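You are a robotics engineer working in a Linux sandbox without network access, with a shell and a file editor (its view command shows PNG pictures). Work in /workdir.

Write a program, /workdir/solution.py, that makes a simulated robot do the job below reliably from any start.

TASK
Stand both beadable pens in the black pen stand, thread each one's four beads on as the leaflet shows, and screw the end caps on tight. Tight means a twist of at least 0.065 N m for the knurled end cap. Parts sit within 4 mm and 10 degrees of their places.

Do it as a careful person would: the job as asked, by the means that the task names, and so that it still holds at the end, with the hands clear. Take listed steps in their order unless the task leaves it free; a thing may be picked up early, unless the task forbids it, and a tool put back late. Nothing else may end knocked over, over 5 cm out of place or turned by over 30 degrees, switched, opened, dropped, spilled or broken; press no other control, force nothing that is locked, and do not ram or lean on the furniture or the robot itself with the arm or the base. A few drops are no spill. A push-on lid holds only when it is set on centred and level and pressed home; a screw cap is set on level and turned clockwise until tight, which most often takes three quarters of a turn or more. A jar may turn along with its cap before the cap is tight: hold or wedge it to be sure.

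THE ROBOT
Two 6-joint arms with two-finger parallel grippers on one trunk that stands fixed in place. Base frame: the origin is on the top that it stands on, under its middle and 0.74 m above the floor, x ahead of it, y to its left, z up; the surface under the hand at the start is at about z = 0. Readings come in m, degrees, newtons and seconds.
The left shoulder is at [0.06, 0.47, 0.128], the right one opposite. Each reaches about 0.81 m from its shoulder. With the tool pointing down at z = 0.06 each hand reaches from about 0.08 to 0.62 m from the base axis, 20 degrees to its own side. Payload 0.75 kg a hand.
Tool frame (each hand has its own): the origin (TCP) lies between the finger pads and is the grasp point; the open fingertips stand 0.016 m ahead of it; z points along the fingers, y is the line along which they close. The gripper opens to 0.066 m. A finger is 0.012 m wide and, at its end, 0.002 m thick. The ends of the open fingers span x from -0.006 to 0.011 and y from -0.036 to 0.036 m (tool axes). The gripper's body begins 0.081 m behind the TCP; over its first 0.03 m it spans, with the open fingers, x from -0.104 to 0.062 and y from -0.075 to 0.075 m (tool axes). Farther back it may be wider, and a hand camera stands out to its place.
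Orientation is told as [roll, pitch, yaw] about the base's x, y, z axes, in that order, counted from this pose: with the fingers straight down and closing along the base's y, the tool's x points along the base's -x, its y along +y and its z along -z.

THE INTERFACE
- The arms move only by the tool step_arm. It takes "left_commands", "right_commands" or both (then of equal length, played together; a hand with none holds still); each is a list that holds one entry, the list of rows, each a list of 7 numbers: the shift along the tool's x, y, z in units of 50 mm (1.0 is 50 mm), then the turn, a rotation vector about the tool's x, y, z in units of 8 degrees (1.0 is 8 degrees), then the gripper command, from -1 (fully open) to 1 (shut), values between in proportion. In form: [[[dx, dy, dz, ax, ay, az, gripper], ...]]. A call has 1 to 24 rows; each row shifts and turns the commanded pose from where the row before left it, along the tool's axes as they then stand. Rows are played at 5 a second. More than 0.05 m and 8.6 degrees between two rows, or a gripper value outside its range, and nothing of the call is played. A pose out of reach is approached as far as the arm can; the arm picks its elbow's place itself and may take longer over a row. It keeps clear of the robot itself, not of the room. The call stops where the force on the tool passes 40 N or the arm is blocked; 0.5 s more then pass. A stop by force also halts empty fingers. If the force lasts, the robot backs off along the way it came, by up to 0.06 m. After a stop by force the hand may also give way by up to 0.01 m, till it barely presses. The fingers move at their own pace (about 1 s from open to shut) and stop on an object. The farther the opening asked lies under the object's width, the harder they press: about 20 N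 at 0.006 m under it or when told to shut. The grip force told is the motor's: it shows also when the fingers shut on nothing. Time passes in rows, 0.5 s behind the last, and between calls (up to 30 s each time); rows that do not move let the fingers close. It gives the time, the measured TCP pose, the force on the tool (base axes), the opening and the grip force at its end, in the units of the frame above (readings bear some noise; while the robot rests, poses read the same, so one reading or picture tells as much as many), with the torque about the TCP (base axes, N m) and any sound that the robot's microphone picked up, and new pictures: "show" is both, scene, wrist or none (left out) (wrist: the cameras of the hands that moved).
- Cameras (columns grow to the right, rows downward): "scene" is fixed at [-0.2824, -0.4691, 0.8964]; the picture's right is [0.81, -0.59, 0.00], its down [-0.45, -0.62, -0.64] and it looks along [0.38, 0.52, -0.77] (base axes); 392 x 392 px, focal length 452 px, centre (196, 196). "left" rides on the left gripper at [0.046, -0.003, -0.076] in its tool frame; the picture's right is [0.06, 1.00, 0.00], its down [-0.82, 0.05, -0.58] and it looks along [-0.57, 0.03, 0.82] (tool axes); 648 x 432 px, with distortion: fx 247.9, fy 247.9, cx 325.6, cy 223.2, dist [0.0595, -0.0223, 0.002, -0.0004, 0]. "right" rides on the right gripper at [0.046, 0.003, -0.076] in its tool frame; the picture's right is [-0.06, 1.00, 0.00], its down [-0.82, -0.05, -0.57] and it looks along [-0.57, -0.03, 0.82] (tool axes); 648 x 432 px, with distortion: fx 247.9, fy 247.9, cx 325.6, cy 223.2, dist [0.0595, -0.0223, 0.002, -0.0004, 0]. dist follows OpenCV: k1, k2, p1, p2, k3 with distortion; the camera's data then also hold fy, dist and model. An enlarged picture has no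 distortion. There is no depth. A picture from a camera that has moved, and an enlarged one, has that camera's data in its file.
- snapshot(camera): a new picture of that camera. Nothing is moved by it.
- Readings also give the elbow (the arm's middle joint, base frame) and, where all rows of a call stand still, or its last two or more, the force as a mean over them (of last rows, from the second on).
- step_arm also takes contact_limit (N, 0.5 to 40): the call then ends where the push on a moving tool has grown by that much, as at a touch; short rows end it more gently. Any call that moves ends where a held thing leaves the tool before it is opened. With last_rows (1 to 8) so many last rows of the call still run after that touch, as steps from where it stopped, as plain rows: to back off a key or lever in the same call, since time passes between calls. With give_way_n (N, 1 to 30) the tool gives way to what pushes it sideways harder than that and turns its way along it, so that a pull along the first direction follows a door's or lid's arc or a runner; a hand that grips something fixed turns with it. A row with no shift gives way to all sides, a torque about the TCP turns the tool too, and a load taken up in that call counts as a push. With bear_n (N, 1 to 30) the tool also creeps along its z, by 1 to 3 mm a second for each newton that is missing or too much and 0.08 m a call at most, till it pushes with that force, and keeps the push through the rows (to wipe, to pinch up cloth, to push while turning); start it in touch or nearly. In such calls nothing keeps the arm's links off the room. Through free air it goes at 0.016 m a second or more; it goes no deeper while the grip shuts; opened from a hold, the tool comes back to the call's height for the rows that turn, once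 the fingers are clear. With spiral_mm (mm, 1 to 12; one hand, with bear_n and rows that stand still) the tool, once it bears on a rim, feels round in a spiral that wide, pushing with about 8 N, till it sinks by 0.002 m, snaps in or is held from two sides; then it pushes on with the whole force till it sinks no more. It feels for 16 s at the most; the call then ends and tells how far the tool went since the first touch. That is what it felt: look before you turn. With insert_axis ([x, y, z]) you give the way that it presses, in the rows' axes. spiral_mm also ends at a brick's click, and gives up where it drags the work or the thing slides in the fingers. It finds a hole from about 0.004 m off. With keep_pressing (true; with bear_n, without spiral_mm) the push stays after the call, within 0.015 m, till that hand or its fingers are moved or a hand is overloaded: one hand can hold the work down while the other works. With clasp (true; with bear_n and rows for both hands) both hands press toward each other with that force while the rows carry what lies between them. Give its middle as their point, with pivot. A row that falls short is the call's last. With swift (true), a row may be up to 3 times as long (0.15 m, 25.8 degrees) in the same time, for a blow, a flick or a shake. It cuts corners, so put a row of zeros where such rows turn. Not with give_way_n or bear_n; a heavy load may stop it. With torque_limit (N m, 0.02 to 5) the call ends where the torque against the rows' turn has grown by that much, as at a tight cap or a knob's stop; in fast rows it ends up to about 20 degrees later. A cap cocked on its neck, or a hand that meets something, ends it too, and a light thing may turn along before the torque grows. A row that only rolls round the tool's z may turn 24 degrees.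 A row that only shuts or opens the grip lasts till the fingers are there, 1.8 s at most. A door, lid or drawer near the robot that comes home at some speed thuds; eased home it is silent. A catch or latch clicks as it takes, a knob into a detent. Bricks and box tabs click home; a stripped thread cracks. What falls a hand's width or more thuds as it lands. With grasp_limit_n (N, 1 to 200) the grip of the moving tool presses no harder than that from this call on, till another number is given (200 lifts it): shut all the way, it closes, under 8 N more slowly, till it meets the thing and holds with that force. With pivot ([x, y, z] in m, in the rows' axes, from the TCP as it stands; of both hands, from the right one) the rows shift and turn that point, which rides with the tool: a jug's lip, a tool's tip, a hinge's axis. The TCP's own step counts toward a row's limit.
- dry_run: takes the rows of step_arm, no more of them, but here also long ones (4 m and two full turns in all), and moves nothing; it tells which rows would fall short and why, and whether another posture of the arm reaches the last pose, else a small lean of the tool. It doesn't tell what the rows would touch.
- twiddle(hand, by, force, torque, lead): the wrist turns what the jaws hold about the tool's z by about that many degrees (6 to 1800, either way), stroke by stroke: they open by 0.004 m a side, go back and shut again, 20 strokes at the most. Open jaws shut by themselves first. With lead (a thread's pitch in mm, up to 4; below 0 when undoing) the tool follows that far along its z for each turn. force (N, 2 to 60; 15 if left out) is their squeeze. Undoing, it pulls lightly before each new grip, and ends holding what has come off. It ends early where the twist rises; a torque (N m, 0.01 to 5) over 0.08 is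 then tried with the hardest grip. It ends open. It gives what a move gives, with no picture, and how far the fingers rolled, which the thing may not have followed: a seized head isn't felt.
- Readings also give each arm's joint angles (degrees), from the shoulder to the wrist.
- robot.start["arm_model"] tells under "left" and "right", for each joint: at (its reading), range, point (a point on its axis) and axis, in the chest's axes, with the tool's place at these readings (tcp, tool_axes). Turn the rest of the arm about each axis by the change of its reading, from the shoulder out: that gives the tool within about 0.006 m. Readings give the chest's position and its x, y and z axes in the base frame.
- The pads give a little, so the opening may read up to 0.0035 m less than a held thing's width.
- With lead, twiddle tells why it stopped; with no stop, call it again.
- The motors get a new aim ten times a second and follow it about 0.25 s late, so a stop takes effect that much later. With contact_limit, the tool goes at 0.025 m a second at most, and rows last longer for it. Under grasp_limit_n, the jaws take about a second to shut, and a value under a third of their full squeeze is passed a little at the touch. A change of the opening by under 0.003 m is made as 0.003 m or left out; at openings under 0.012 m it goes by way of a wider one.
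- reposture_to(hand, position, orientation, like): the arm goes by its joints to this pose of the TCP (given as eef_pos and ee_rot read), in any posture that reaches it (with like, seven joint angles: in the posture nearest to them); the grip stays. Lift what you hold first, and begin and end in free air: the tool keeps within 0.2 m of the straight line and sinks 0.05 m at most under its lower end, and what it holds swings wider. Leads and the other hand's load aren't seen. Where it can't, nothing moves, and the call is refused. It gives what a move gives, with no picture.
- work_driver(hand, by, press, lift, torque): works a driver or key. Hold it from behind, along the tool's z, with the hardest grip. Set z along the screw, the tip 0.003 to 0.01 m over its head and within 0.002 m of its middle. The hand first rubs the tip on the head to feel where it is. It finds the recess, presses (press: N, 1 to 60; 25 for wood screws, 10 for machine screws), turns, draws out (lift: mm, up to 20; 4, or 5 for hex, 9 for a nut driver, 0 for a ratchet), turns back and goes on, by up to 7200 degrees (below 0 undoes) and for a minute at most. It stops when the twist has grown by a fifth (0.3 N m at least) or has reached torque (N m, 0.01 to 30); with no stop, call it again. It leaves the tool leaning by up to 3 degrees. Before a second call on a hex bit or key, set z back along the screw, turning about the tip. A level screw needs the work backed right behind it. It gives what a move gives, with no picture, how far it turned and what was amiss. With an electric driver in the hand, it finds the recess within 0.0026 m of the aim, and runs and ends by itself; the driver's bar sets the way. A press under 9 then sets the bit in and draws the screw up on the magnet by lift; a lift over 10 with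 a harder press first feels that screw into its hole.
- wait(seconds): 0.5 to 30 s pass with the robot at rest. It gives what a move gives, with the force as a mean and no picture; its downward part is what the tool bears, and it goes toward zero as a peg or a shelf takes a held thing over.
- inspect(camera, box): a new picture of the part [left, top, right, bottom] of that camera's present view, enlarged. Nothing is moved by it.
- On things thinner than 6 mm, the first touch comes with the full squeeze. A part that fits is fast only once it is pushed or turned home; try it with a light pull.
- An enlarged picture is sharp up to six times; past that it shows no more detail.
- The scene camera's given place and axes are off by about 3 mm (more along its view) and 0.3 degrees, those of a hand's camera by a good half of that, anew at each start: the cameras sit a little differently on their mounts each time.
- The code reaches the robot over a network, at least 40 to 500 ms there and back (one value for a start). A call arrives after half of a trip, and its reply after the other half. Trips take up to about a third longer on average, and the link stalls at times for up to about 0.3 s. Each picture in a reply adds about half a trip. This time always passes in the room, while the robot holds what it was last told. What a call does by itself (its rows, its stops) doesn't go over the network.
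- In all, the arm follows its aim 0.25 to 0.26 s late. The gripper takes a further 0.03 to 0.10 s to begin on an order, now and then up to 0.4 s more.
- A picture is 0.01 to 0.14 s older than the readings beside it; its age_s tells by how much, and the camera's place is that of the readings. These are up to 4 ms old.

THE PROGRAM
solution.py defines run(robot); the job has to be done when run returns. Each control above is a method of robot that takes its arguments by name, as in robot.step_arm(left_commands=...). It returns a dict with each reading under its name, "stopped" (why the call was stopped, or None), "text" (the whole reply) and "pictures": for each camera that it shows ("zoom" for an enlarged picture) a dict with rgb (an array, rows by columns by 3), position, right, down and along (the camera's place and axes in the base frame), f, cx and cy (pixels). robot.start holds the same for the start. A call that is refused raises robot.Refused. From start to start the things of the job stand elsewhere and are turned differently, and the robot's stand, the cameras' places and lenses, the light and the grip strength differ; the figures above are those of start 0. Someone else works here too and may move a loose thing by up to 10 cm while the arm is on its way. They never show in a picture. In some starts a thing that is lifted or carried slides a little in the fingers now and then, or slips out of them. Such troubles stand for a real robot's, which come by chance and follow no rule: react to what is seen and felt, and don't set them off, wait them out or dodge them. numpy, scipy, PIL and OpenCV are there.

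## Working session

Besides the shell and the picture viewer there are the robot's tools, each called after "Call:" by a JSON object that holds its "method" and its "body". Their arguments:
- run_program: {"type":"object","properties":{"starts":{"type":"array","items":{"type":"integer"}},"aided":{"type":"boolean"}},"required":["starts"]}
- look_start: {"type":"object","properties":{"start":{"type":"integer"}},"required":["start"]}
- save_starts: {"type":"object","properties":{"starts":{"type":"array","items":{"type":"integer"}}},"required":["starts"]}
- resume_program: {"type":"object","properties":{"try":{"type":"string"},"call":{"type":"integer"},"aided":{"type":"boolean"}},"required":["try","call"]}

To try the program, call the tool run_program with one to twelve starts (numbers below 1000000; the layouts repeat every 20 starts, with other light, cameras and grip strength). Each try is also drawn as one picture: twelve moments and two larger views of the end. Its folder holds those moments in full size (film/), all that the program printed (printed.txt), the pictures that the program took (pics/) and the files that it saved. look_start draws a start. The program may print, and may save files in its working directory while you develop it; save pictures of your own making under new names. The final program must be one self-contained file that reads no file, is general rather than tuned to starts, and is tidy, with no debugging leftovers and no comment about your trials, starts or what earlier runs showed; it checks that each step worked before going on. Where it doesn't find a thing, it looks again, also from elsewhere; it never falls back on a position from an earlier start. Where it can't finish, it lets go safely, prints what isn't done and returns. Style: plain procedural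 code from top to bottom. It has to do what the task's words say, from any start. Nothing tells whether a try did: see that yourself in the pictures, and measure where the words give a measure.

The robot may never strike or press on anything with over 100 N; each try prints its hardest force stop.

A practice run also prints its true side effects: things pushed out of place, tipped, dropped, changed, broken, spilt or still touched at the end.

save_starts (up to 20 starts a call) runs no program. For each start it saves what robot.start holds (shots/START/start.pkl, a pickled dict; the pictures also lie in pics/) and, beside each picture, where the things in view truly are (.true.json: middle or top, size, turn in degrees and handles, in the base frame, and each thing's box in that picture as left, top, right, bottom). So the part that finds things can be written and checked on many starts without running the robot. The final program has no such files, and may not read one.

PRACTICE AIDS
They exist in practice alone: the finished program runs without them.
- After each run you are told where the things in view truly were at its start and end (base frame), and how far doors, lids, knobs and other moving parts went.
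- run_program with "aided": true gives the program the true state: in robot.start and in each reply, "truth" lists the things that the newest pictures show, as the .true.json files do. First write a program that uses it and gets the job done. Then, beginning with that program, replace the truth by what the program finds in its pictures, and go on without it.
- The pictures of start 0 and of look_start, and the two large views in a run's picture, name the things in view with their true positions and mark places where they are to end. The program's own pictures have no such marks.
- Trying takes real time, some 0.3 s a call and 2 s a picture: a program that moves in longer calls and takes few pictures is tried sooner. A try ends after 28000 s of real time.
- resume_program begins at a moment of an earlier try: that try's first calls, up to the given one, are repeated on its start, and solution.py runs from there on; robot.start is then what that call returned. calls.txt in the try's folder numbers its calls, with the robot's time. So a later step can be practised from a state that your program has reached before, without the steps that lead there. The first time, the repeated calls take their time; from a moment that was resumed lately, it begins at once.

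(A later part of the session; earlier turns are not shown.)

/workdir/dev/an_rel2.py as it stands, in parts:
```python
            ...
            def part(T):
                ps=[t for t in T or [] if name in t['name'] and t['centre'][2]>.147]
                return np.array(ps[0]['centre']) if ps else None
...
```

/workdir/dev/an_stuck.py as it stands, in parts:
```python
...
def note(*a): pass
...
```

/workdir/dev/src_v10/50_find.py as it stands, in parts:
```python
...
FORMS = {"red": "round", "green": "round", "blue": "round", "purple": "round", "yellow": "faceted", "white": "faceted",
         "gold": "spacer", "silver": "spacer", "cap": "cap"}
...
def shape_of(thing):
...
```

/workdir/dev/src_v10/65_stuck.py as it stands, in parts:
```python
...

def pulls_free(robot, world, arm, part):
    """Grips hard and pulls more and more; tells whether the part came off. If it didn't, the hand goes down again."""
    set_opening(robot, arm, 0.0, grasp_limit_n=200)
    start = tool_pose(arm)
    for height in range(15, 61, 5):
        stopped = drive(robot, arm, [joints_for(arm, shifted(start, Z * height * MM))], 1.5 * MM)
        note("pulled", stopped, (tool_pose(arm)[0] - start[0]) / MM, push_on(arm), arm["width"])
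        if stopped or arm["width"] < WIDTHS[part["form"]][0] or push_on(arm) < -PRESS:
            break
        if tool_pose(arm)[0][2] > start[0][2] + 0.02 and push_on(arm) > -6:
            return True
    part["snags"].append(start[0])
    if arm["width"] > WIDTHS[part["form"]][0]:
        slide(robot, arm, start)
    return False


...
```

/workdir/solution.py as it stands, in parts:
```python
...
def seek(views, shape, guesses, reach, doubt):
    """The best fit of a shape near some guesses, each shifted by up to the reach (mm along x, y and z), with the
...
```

```bash
cd /workdir && sed -n 1750,2100p solution.py
```

```text
    """Whether a thing by a pin has taken the board along, or is a large bead that is neither on the pin nor off it."""
    gap = from_pins(world, thing["pose"][0])
    return gap < 0 if thing["snags"] else thing["form"] in ("round", "faceted") and -7 * MM < gap < -2.5 * MM


def take(robot, world, thing, pen):
    """Takes a thing in the easiest way; gives the arm that holds it, or None."""
    pull = seems_stuck(world, thing) and choose_pull(world, thing)
    choice = pull or choose_grasp(world, thing, pen)[1]
    if not choice:
        return None
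    arm, pose, opening, *_ = choice
    if pull:
        taken = pull_off(robot, world, thing, *pull)
    else:
        taken = pick(robot, world, thing, employ(robot, world, arm), pose, opening)
    if not taken:
        thing["failures"].append((arm["name"], pose[1]))
    return arm if taken else None


# Putting the pens into the stand, and the beads and caps onto the pens

ROD_VIEWS = np.array([[-30, -30, 33], [-30, 30, 33], [0, 0, 33]]) * MM


def can_mount(thing, in_hand):
    lean, skew = lean_and_skew(in_hand)
    return abs(lean) < 55 if thing["form"] == "pen" else -16 < lean < 51 and skew < 12


def over_rod(pen, point, R, offset):
    """The tool's pose that has a point of it at an offset from the rod's tip, counted in the tool's level axes."""
    return holding(point, spread(pen["pose"], Z * ROD_TIP) + offset @ [unit(np.cross(Z, R[:, 1])), R[:, 1], Z], R)


def release_height(part, pen):
    """How high on the pen the part's middle is when the fingers leave it."""
    if part["form"] == "cap":
        return ROD_TIP + MM
    return max(stack_height(pen) + HALF_HEIGHT[part["form"]] + 3 * MM, ROD_TIP - 0.014)


def choose_mounting(world, arm, thing, in_hand, pen):
    """How awkward it is to put a thing, so held, in its place, and the tool's rotation for that."""
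    if not can_mount(thing, in_hand):
        return np.inf, None
    lean = lean_and_skew(in_hand)[0]
    R = tool_turn(0, lean)
    R = turn_between(R @ in_hand[1][:, 2], Z) @ R
    boxes, balls, options = obstacles(world, pen), hand_balls(0.03), []
    if thing["form"] == "pen":
        seat = seat_of(world, pen)
        for quarter in range(4):
            pose = compose((seat[0], seat[1] @ turn(Z * quarter * np.pi / 2)), inverse(in_hand))
            options.append([shifted(pose, Z * height) for height in (0.1, 0.05, 0)])
    else:
        for yaw in YAWS:
            offsets = [*ROD_VIEWS, Z * (release_height(thing, pen) - ROD_TIP)]
            options.append([over_rod(pen, in_hand[0], turn(Z * rad(yaw)) @ R, offset) for offset in offsets])
    best = np.inf, None
    for poses in options:
        q = joints_for(arm, poses[-1])
        reach = norm((poses[-1][0] - arm["base"][0])[:2])
        cost = (lean / 45) ** 2 + 0.2 * (q[5] ** 2 + q[3] ** 2) + 5 * reach ** 2 - 0.6
        cost = max(cost, 0) + 0.5 * setbacks(thing, arm, poses[0][1])
        if cost + strain(arm, q) < best[0]:
            best = min(best, (cost + trouble(arm, poses, balls, boxes), poses[0][1]), key=lambda option: option[0])
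    return best


def lower(robot, arm, point, R, targets):
    """Takes a point of the tool exactly over the first target, and then down through the others, for as long as
    nothing holds it up. Tells whether it got to the last."""
    if slide(robot, arm, holding(point, targets[0] + Z * 4 * MM, R)):
        return False
    for number, target in enumerate(targets):
        error = trim(robot, arm, point, target, 2.5 * MM if number else 0.7 * MM, 1.6 * MM)
        if norm(error) > 3.2 * MM or not holds(arm):
            return False
    return True


def insert_pen(robot, world, arm, pen, R):
    """Stands the held pen in its hole; tells whether it sits there."""
    point = spread(pen["in_hand"], Z * PEN_POINT)
    if travel(robot, world, arm, holding(point, seat_of(world, pen)[0] + Z * 0.025, R)) or not sight_load(robot, arm):
        return False
    view = past_load(look(robot, arm, spread(world["stand"], STAND[0]["corners"]), 0.01))
    if not sight_stand(world, [view], world["stand"]):
        refind_stand(robot, world, arm)
        return False
    seat, point = seat_of(world, pen), spread(pen["in_hand"], Z * PEN_POINT)
    square = [seat[1] @ turn(Z * quarter * np.pi / 2) @ pen["in_hand"][1].T for quarter in range(4)]
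    R = min(square, key=lambda other: norm(turn_of(other @ R.T)))
    if lower(robot, arm, point, R, [seat[0] + Z * depth * MM for depth in (4, -7, -13, -19)]):
        slide(robot, arm, holding(point, seat[0] - Z * 0.033, R), 0.008)
    held = compose(tool_pose(arm), pen["in_hand"])
    if not holds(arm) or held[0][2] > seat[0][2] + 0.032:
        rise(robot, arm, tool_pose(arm)[0][2] + 0.02)
        return False
    pen["pose"] = held
    set_opening(robot, arm, 0.017)
    take_readings(arm, robot.wait(seconds=0.5))
    withdraw(robot, arm, pen, 0.032)
    return examine_pen(robot, world, arm, pen, seat[0]) and pen["seated"]


def on_pen(robot, world, arm, part, pen):
    """Whether the part shows on top of the pen's stack, from where the hand is or else from the side."""
    pose = spread(pen["pose"], Z * (stack_height(pen) + HALF_HEIGHT[part["form"]])), pen["pose"][1]
    if sight_part(look(robot, arm, pose[0], 0.02), part, pose, 1.3):
        return True
    return any(sight_part(view, part, pose, 1.3) for view in pen_views(robot, world, arm, pose[0], 0.05, 3))


def held_upright(robot, arm, within):
    """Whether the load shows in the fingers with its axis within so many degrees of upright."""
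    return sight_load(robot, arm) and angle_between(tool_pose(arm)[1] @ arm["load"]["in_hand"][1][:, 2], Z) < within


def thread_part(robot, world, arm, pen, R):
    """Takes the held bead or cap down over the pen's rod and lets it go; tells whether it did. A cap that has met the
    rod with its rim may still get down, by tipping in the fingers."""
    part, views = arm["load"], []
    for offset in ROD_VIEWS:
        goal = over_rod(pen, part["in_hand"][0], R, offset)
        if (slide(robot, arm, goal) if views else travel(robot, world, arm, goal)) or not holds(arm):
            return False
        views.append(past_load(look(robot, arm, pen_points(pen["pose"], stack_height(pen) - 0.015), 0.016)))
    pose, share = sight_pen(views, pen, pen["pose"], 0)
    if share < 0.33:
        refind_stand(robot, world, arm)
        return False
    pen["pose"] = pose
    if not held_upright(robot, arm, 7):
        return False
    half, last = HALF_HEIGHT[part["form"]], release_height(part, pen)
    mouth = spread(part["in_hand"], -Z * half)
    heights = [ROD_TIP + depth * MM for depth in (3.5, -3.5, -11)]
    heights = [height for height in heights if height > last - half + 2 * MM] + [last - half]
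    threaded = lower(robot, arm, mouth, R, [spread(pose, Z * height) for height in heights])
    threaded = threaded and (part["form"] != "cap" or held_upright(robot, arm, 16))
    if threaded:
        set_opening(robot, arm, 0.03)
    rise(robot, arm, spread(pose, Z * ROD_TIP)[2] + 0.037)
    return threaded


# Screwing the caps tight. The fingers come from above and the wrist alone rolls. Twists are counted beyond the
# wrist's own friction.

CAP_HOLD = Z * 13 * MM
STROKES = 10


def roll(robot, arm, degrees):
    """Rolls the wrist clockwise; gives the twist that it then bears, or None if it was stopped."""
    steps = np.linspace(0, rad(degrees), int(abs(degrees) / 13) + 2)[1:]
    stopped = play(robot, arm, [arm["aim"] + np.eye(6)[5] * step for step in steps])
    return None if stopped else arm["reply"][arm["name"] + "_moment"][2]


def stroke_over(world, arm, pen, point):
    """The postures of the longest roll that the arm can make with its fingers round a point."""
    q, boxes, runs = joints_for(arm, holding(CAP_HOLD, point, DOWN)), obstacles(world, pen), [[]]
    for angle in range(-156, 145, 12):
        rolled = np.r_[q[:5], rad(angle)]
        if strain(arm, rolled) < np.inf and clearance(arm, rolled, hand_balls(0.03), boxes) > 5 * MM:
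            runs[-1].append(rolled)
        else:
            runs.append([])
    return max(runs, key=len)


def ease_of(arm, stroke):
    """How well an arm suits a stroke: the longer the better, and the elbow should stay bent on the way in and out."""
    if len(stroke) < 6:
        return -np.inf
    elbow = deg(joints_for(arm, shifted(pose_at(arm, stroke[0]), Z * 0.035))[2])
    return len(stroke) - 5 * arm["parked"] - 0.4 * max(45 - elbow, 0)


def turn_cap(robot, arm, point, first, last, friction):
    """Turns the cap at a point, in strokes between two angles of the wrist, till the twist has risen well over the
    0.065 N m that are asked for; tells whether it has. Single readings are too rough for that. A stroke also ends
    where the pads begin to slide off."""
    twists = [0.0] * 8
    for _ in range(STROKES):
        set_opening(robot, arm, 0.024)
        roll(robot, arm, first - deg(arm["aim"][5]))
        if norm(trim(robot, arm, CAP_HOLD, point, MM, 1.3 * MM)) > 3.5 * MM:
            return False
        set_opening(robot, arm, 0.0, grasp_limit_n=200)
        width = arm["width"]
        if not 11 * MM < width < 14 * MM:
            return False
        while deg(arm["aim"][5]) < last:
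            twist = roll(robot, arm, 8 if max(twists[-1], np.mean(twists[-3:]) + 0.01) > 0.05 else 24)
            if twist is None or arm["width"] < width - 0.6 * MM:
                break
            twists.append(twist - friction)
            if any(np.mean(twists[-count:]) > least for count, least in ((2, 0.125), (5, 0.085), (8, 0.072))):
                return True
    return False


def tighten(robot, world, pen):
    """Screws down the cap that is on the pen and takes the hand off it; tells whether it is tight."""
    cap = pen["stack"][-1]
    for _ in range(4):
        pose = spread(pen["pose"], Z * (stack_height(pen) - HALF_HEIGHT["cap"] + MM)), pen["pose"][1]
        strokes = [(arm, stroke_over(world, arm, pen, pose[0])) for arm in world["arms"]]
        arm, stroke = max(strokes, key=lambda option: ease_of(*option))
        if len(stroke) < 6:
            return False
        set_opening(robot, employ(robot, world, arm), 0.03)
        if travel(robot, world, arm, shifted(pose_at(arm, stroke[len(stroke) // 2]), Z * 0.035)):
            continue
        found = sight_thing(robot, arm, cap, pose)
        if not found:
            refind_stand(robot, world, arm)
            continue
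        ray = found[0] - compose(tool_pose(arm), arm["camera"])[0]
        point = found[0] + 0.5 * ray * (pose[0] - found[0])[2] / ray[2]
        first, last = deg(stroke[0][5]), deg(stroke[-1][5])
        twists = [roll(robot, arm, 3) for _ in range(14)]
        if None in twists:
            continue
        roll(robot, arm, first - deg(arm["aim"][5]))
        slide(robot, arm, holding(CAP_HOLD, point + Z * 6 * MM, tool_pose(arm)[1]))
        tight = turn_cap(robot, arm, point, first, last, np.mean(twists))
        set_opening(robot, arm, 0.03)
        rise(robot, arm, point[2] + 0.05)
        if tight and sight_thing(robot, arm, cap, found):
            return True
    return False


# The job, in the leaflet's order

PENS = [("pink", 0.04), ("teal", -0.04)]
STEPS = [("pink", "pink"), ("teal", "teal"), ("blue", "teal"), ("purple", "pink"), ("yellow", "teal"), ("gold", "pink"),
         ("silver", "teal"), ("white", "pink"), ("green", "teal"), ("red", "pink"),
         ("cap", "teal"), ("twist", "teal"), ("cap", "pink"), ("twist", "pink")]
ATTEMPTS = 12


def mount(robot, world, name, pen):
    """Finds the pen or part of that name and puts it in its place, with whatever that takes; tells whether it did."""
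    near, history = seat_of(world, pen)[0], {"failures": [], "places": [], "snags": []}
    for _ in range(ATTEMPTS):
        thing = locate_pen(robot, world, pen, near) if name == pen["name"] else locate(robot, world, name, near)
        if not thing or thing.get("seated"):
            return bool(thing)
        near = thing["pose"][0]
        thing.update(history, sure=False)
        arm = take(robot, world, thing, pen)
        if not arm:
            if len(thing["snags"]) > 6:
                return False
            survey(robot, world, near * [1, 1, 0], -0.35 * X)
            continue
        for _ in range(4):
            R = choose_mounting(world, arm, thing, thing["in_hand"], pen)[1] if holds(arm) else None
            if R is None or (insert_pen if thing is pen else thread_part)(robot, world, arm, pen, R):
                break
            thing["failures"].append((arm["name"], R))
        if holds(arm) and not set_down(robot, world, arm, pen) and holds(arm):
            return False
        near = (tool_pose(arm) if arm["load"] else thing["pose"] or seat_of(world, pen))[0]
        if arm["load"]:
            forget(world, thing)
            arm["load"] = None
            set_opening(robot, arm, 0.03)
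            take_readings(arm, robot.wait(seconds=1))
            if thing is pen:
                rise(robot, arm, 0.19)
            if thing is not pen and norm((near - pen["pose"][0])[:2]) < 0.06 and on_pen(robot, world, arm, thing, pen):
                pen["stack"].append(thing)
                return True
    return False


def note_pens(world, views):
    """Notes a pen in each board's block; the one that shows the more pink is the pink one."""
    def pinkness(hole):
        colours = [colour_within(view, spread(hole, np.vstack([ring(4, 10, 8), ring(4, 26, 8)]))) for view in views]
        return colours.count("pink") - colours.count("teal")

    for (name, hole), pose in zip(PENS, sorted(holes(world), key=pinkness, reverse=True)):
        world["pens"].append({"name": name, "form": "pen", "pose": pose, "hole": hole, "stack": [], "sunk": True,
                              "seated": False, "sure": True})


def do_job(robot, world, undone):
    """Goes through the steps and strikes off each that is done; gives why it could not go on, or None."""
    for arm in world["arms"]:
        fix_aim(robot, arm)
        drive(robot, arm, [raised(arm, arm["q"], 0.32)])
    views = calibrate(robot, world)
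    if not views:
        return "The boards or the leaflet were not found."
    note_pens(world, views)
    if not (find_stand(world, views, workplace(world), (0.2, 0.2)) or refind_stand(robot, world, world["arms"][1])):
        return "The pen stand was not found."
    for board in list(world["boards"].values())[::-1]:
        survey(robot, world, board[0], -0.35 * X)
    pens = {pen["name"]: pen for pen in world["pens"]}
    for name, colour in STEPS:
        if tighten(robot, world, pens[colour]) if name == "twist" else mount(robot, world, name, pens[colour]):
            undone.remove((name, colour))
        elif name != "twist":
            return "A part could not be found, taken or put in its place."
    return None


def wording(name, colour):
    if name == colour:
        return f"standing the {colour} pen in the stand"
    if name == "twist":
        return f"tightening the cap of the {colour} pen"
    return f"putting the {name if name == 'cap' else name + ' bead'} on the {colour} pen"


def leave_off(robot, world, arm):
    """Takes the arm clear of the work; what it still holds it leaves on the table there."""
    park(robot, world, arm)
    if arm["parked"] and holds(arm):
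        point, R = compose(tool_pose(arm), arm["load"]["in_hand"])
        slide(robot, arm, shifted(tool_pose(arm), Z * (lowest(arm["load"], R) + 3 * MM - point[2])))
        withdraw(robot, arm, arm["load"], 0.032)


def run(robot):
    world = {"arms": [new_arm(robot, name) for name in ("left", "right")], "boards": {}, "stand": None, "leaflet": None,
             "pens": [], "parts": [], "sightings": []}
    undone = list(STEPS)
    try:
        reason = do_job(robot, world, undone)
    except robot.Refused as refusal:
        reason = f"The robot refused a call: {refusal}"
    for arm in world["arms"]:
        leave_off(robot, world, arm)
    if reason:
        print(reason)
    for step in undone:
        print("Not done:", wording(*step))
    if not undone:
        print("Both pens are beaded and their caps are tight.")
```

```bash
cd /workdir/dev && grep -n -B1 -A3 "found = seek(views, shape_of(pen)" src/*.py; grep -n "placed = \[" -A2 src/*.py; cat final.py; cat an_end.py | head -50
```

```text
src/50_find.py-276-    doubt = [1.5 * MM] * 3 + [rad(1.5 + lean / 6)] * 3
src/50_find.py:277:    found = seek(views, shape_of(pen), guesses, (7, 7, 2) if pen["sunk"] else (5, 5, 5), doubt)
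src/50_find.py-278-    note("pen", pen["name"], len(views), shape_of(pen), *found, pose)
src/50_find.py-279-    return found
src/50_find.py-280-
src/50_find.py:123:    placed = [part["name"] for pen in world["pens"] for part in pen["stack"] if part["name"] != "cap"]
src/50_find.py-124-    return sorted({form for name, form in FORMS.items() if name not in placed})
src/50_find.py-125-
"""Builds ../solution.py from src without the logging calls."""
import glob, re, ast
src = ''.join(open(f).read() for f in sorted(glob.glob('/workdir/dev/src/*.py')))
out = ''.join(l for l in src.splitlines(True) if not re.match(r'\s*note\(', l))
assert not re.search(r'\bnote\(', out)
tree = ast.parse(out)
for fn in ast.walk(tree):
    if isinstance(fn, ast.FunctionDef):
        names = [n for n in ast.walk(fn) if isinstance(n, ast.Name)]
        loads = {n.id for n in names if isinstance(n.ctx, ast.Load)}
        for n in {n.id for n in names if isinstance(n.ctx, ast.Store)} - loads - {'_'}: print('unused local', n, 'in', fn.name)
        for a in fn.args.args:
            if a.arg not in loads and fn.name != 'dislike': print('unused arg', a.arg, 'in', fn.name)
open('/workdir/solution.py', 'w').write(out)
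"""an_end.py RUN...: last known true heights on each pen (aided runs)"""
from logs import *
import sys
for run in sys.argv[1:]:
    L=load(run); last={}
    for e in L:
        if e[2]:
            for t in e[2].get('truth') or []:
                if 'bead' in t['name'] and 'board' not in t['name'] and 'leaflet' not in t['name']: last[t['name']]=t
                if 'cap' in t['name'] and t['centre'][2]>.13:
                    for c in ('pink','teal'):
                        p=last.get(c+' beadable pen')
                        if p and np.hypot(*(np.array(p['centre'])-t['centre'])[:2])<.004: last['cap '+c]=t
    out=[]
    for c,names in (('pink','purple gold white red'),('teal','blue yellow silver green')):
        p=last[c+' beadable pen']; row=[]
        for t in [next(v for k,v in last.items() if k.startswith(n)) for n in names.split()]+[last.get('cap '+c)]:
            row.append('%d%s'%(round(t['centre'][2]*1000),'' if np.hypot(*(np.array(p['centre'])-t['centre'])[:2])<.003 else '!') if t else '?')
        out.append('%s %d t%s: %s'%(c,round(p['centre'][2]*1000),p['tilt'],' '.join(row)))
    print(run,' | '.join(out))
```

```bash
cd /workdir/dev && ls ../runs/053_start1080 | head -20; head -5 ../runs/053_start1080/calls.txt | cut -c1-400; tail -12 ../runs/053_start1080/calls.txt | cut -c1-400; python3 an_end.py $(cd ../runs; ls -d 053_*) 2>&1 | cut -c1-260 | head -40
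```

```text
calls.txt
film
film.png
log.pkl
pics
printed.txt
solution.py
1 0.8 s reposture_to
2 1.8 s step_arm
3 2.5 s reposture_to
4 3.5 s step_arm
5 4.7 s step_arm
715 864.9 s step_arm
716 865.8 s step_arm
717 866.8 s step_arm
718 867.6 s step_arm
719 868.4 s step_arm
720 869.2 s step_arm
721 870.0 s step_arm
722 871.1 s step_arm
723 872.3 s step_arm
724 872.4 s inspect
725 874.0 s step_arm
726 878.4 s step_arm
053_start1072 pink 76 t0: 89 101 112 127 142 | teal 76 t0: 89 104 115 127 142
053_start1073 pink 76 t0: 89 101 112 127 142 | teal 76 t0: 89 104 115 127 142
053_start1074 pink 76 t0: 89 101 112 127 142 | teal 76 t0: 89 104 115 127 142
053_start1076 pink 76 t0: 89 101 112 127 142 | teal 76 t0: 89 104 115 127 142
053_start1079 pink 76 t0: 89 101 112 127 142 | teal 76 t0: 89 104 115 127 142
053_start1080 pink 76 t0: 89 101 112 127 142 | teal 76 t0: 89 104 115 127 142
053_start1081 pink 76 t0: 89 101 112 127 142 | teal 76 t0: 89 104 115 127 142
053_start1083 pink 76 t0: 89 101 112 127 142 | teal 76 t0: 89 104 115 127 142
053_start1086 pink 76 t0: 89 101 112 127 142 | teal 76 t0: 89 104 115 127 142
053_start1089 pink 76 t0: 89 101 112 127 142 | teal 76 t0: 89 104 115 127 142
053_start1095 pink 76 t0: 89 101 112 127 142 | teal 76 t0: 89 104 115 127 142
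053_start1150 pink 76 t0: 89 101 112 127 142 | teal 76 t0: 89 104 115 127 142
```

```bash
cd /workdir/dev && cat an_law.py | head -50; python3 an_law.py $(cd ../runs; ls -d 053_*) 2>&1 | cut -c1-220 | head -40
```

```text
from logs import *
import sys,pickle
data=[]
for r in sys.argv[1:]:
    L=load(r); cur=None; out=[]; pen=None
    for i,e in enumerate(L):
        if e[0]=='note' and e[1][0]=='step': cur=None; pen=e[1][2] if len(e[1])>2 else None; start=i
        if e[0]=='note' and e[1][0] in('twist','grip cap'):
            rep=L[i-1][2]; name='left' if 'left_commands' in L[i-1][1] else 'right'
            p=np.array(rep[name+'_eef_pos'])
            caps=[t for t in rep['truth'] if 'cap' in t['name'] and t['centre'][2]>.13 and np.linalg.norm(np.array(t['centre'][:2])-p[:2])<.035]
            pens=[t for t in rep['truth'] if t['name'].startswith(pen+' bead')]
            if not caps: continue
            if cur is None: cur=[]; out.append(cur)
            cur.append((caps[0]['yaw'],pens[0]['yaw'] if pens else np.nan,e[1][2] if e[1][0]=='twist' and e[1][2] is not None else np.nan,rep[name+'_gripper_force'],caps[0]['centre'][2]))
    for c in out:
        c=np.array(c,float); a=-np.degrees(np.unwrap(np.radians(c[:,0]))); a-=a[0]
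        p=-np.degrees(np.unwrap(np.radians(c[:,1]))); p-=p[0]
        data.append((r,a,p,c[:,2],c[:,3]))
        print(r[-4:],'F%.0f'%c[-1,3],' '.join('%d/%s:%s'%(x,'%d'%y if y==y else '?','%d'%round(100*t) if t==t else '-') for x,y,t in list(zip(a,p,c[:,2]))[-8:]))
pickle.dump(data,open('/workdir/tmp/law.pkl','wb'))
1072 F32 969/4:7 993/4:4 1016/4:6 1042/4:3 1066/4:7 1090/5:7 1114/7:14 1122/7:18
1072 F33 1020/5:1 1045/5:6 1069/6:8 1077/6:8 1085/6:9 1093/7:6 1101/7:15 1109/7:16
1073 F23 1033/4:7 1041/4:0 1064/5:6 1083/6:10 1089/6:10 1096/7:9 1103/7:14 1109/8:14
1073 F23 1034/5:4 1058/5:3 1082/6:7 1090/6:11 1097/7:9 1101/7:12 1103/7:10 1103/6:16
1074 F22 1080/5:9 1088/5:6 1105/6:12 1105/5:6 1105/5:9 1108/6:13 1113/6:17 1119/7:16
1074 F22 1068/5:7 1091/6:11 1098/6:11 1103/7:10 1105/7:13 1105/6:10 1105/6:7 1108/7:14
1076 F23 1020/4:1 1044/4:6 1067/5:8 1090/6:8 1111/7:12 1117/7:15 1122/8:17 1126/8:17
1076 F23 1114/6:6 1125/8:14 1128/8:16 1127/6:14 1126/5:7 1126/6:10 1129/8:15 1130/8:19
1079 F20 1078/4:10 1086/4:10 1093/4:12 1094/4:4 1094/3:8 1096/5:7 1113/7:16 1117/7:16
1079 F20 1113/0:- 1118/6:10 1119/6:6 1120/6:15 1119/5:8 1119/4:5 1121/6:12 1122/6:19
1080 F33 979/2:5 1002/2:3 1026/1:7 1050/1:2 1074/2:6 1098/3:10 1106/3:14 1113/3:19
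1080 F34 1013/5:5 1037/5:7 1061/5:4 1084/5:10 1092/6:12 1100/6:12 1108/6:14 1116/7:17
1081 F31 1026/3:6 1050/3:0 1074/3:8 1082/3:9 1089/4:10 1097/4:12 1105/5:13 1112/5:15
1081 F31 1023/4:4 1047/4:5 1070/5:3 1092/6:10 1099/6:11 1107/7:16 1113/7:11 1120/7:15
1083 F33 1020/3:3 1044/3:2 1068/5:8 1076/5:8 1084/5:8 1092/6:13 1100/6:14 1108/7:17
1083 F34 997/3:0 1020/3:5 1045/3:4 1069/4:4 1093/5:10 1100/6:15 1108/6:13 1116/7:14
1086 F22 1113/6:3 1107/1:- 1108/1:- 1113/6:11 1117/8:13 1120/8:17 1120/7:13 1120/7:9
1086 F22 1120/6:12 1122/7:12 1122/6:13 1122/6:9 1122/6:14 1122/5:6 1121/5:6 1123/6:14
1089 F30 997/3:1 1021/3:3 1045/3:7 1069/3:7 1093/5:10 1101/5:9 1109/5:14 1117/6:14
1089 F30 1002/4:3 1026/3:4 1050/3:3 1074/4:5 1098/5:13 1106/5:10 1114/6:17 1121/7:18
1095 F29 1054/4:3 1078/5:8 1086/5:9 1094/6:11 1102/6:7 1109/7:8 1117/7:10 1125/8:17
1095 F28 986/5:4 1010/5:3 1034/5:5 1058/5:3 1082/6:7 1105/7:16 1114/7:11 1121/8:22
1150 F33 1053/4:7 1077/5:11 1084/6:9 1092/6:9 1101/7:10 1108/7:11 1116/7:12 1124/8:17
1150 F33 1019/4:9 1027/4:4 1051/5:6 1075/6:7 1099/6:14 1107/7:14 1115/7:14 1123/8:17
```

```bash
cd /workdir/dev && python3 - <<'E'
import re
p='src/50_find.py'; s=open(p).read()
s=s.replace('''    placed = [part["name"] for pen in world["pens"] for part in pen["stack"] if part["name"] != "cap"]
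    return sorted({form for name, form in FORMS.items() if name not in placed})''','''    threaded = [part["name"] for pen in world["pens"] for part in pen["stack"] if part["name"] != "cap"]
    return sorted({form for name, form in FORMS.items() if name not in threaded})''')
s=s.replace('''    found = seek(views, shape_of(pen), guesses, (7, 7, 2) if pen["sunk"] else (5, 5, 5), doubt)
    note("pen", pen["name"], len(views), shape_of(pen), *found, pose)
    return found
''','''    return seek(views, shape_of(pen), guesses, (7, 7, 2) if pen["sunk"] else (5, 5, 5), doubt)
''')
open(p,'w').write(s)
p='src/65_stuck.py'; s=open(p).read()
s=s.replace('def pulls_free(robot, world, arm, part):','def pulls_free(robot, _, arm, part):')
open(p,'w').write(s)
E
grep -n -A16 "def pulls_free" src/65_stuck.py; python3 final.py && python3 lint.py ../solution.py; python3 -c "import ast;ast.parse(open('/workdir/solution.py').read())"; grep -n -i "truth\|open(\|pickle\|import " ../solution.py; awk 'length>120' ../solution.py | wc -l; cp -r src src_v11; cp ../solution.py final_v11.py
```

```text
54:def pulls_free(robot, _, arm, part):
55-    """Grips hard and pulls more and more; tells whether the part came off. If it didn't, the hand goes down again."""
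56-    set_opening(robot, arm, 0.0, grasp_limit_n=200)
57-    start = tool_pose(arm)
58-    for height in range(15, 61, 5):
59-        stopped = drive(robot, arm, [joints_for(arm, shifted(start, Z * height * MM))], 1.5 * MM)
60-        note("pulled", stopped, (tool_pose(arm)[0] - start[0]) / MM, push_on(arm), arm["width"])
61-        if stopped or arm["width"] < WIDTHS[part["form"]][0] or push_on(arm) < -PRESS:
62-            break
63-        if tool_pose(arm)[0][2] > start[0][2] + 0.02 and push_on(arm) > -6:
64-            return True
65-    part["snags"].append(start[0])
66-    if arm["width"] > WIDTHS[part["form"]][0]:
67-        slide(robot, arm, start)
68-    return False
69-
70-
unused local row in seek
unused arg _ in pulls_free
unused [] lines 2098
1:import cv2
2:import numpy as np
3:from scipy.spatial.transform import Rotation
0
```

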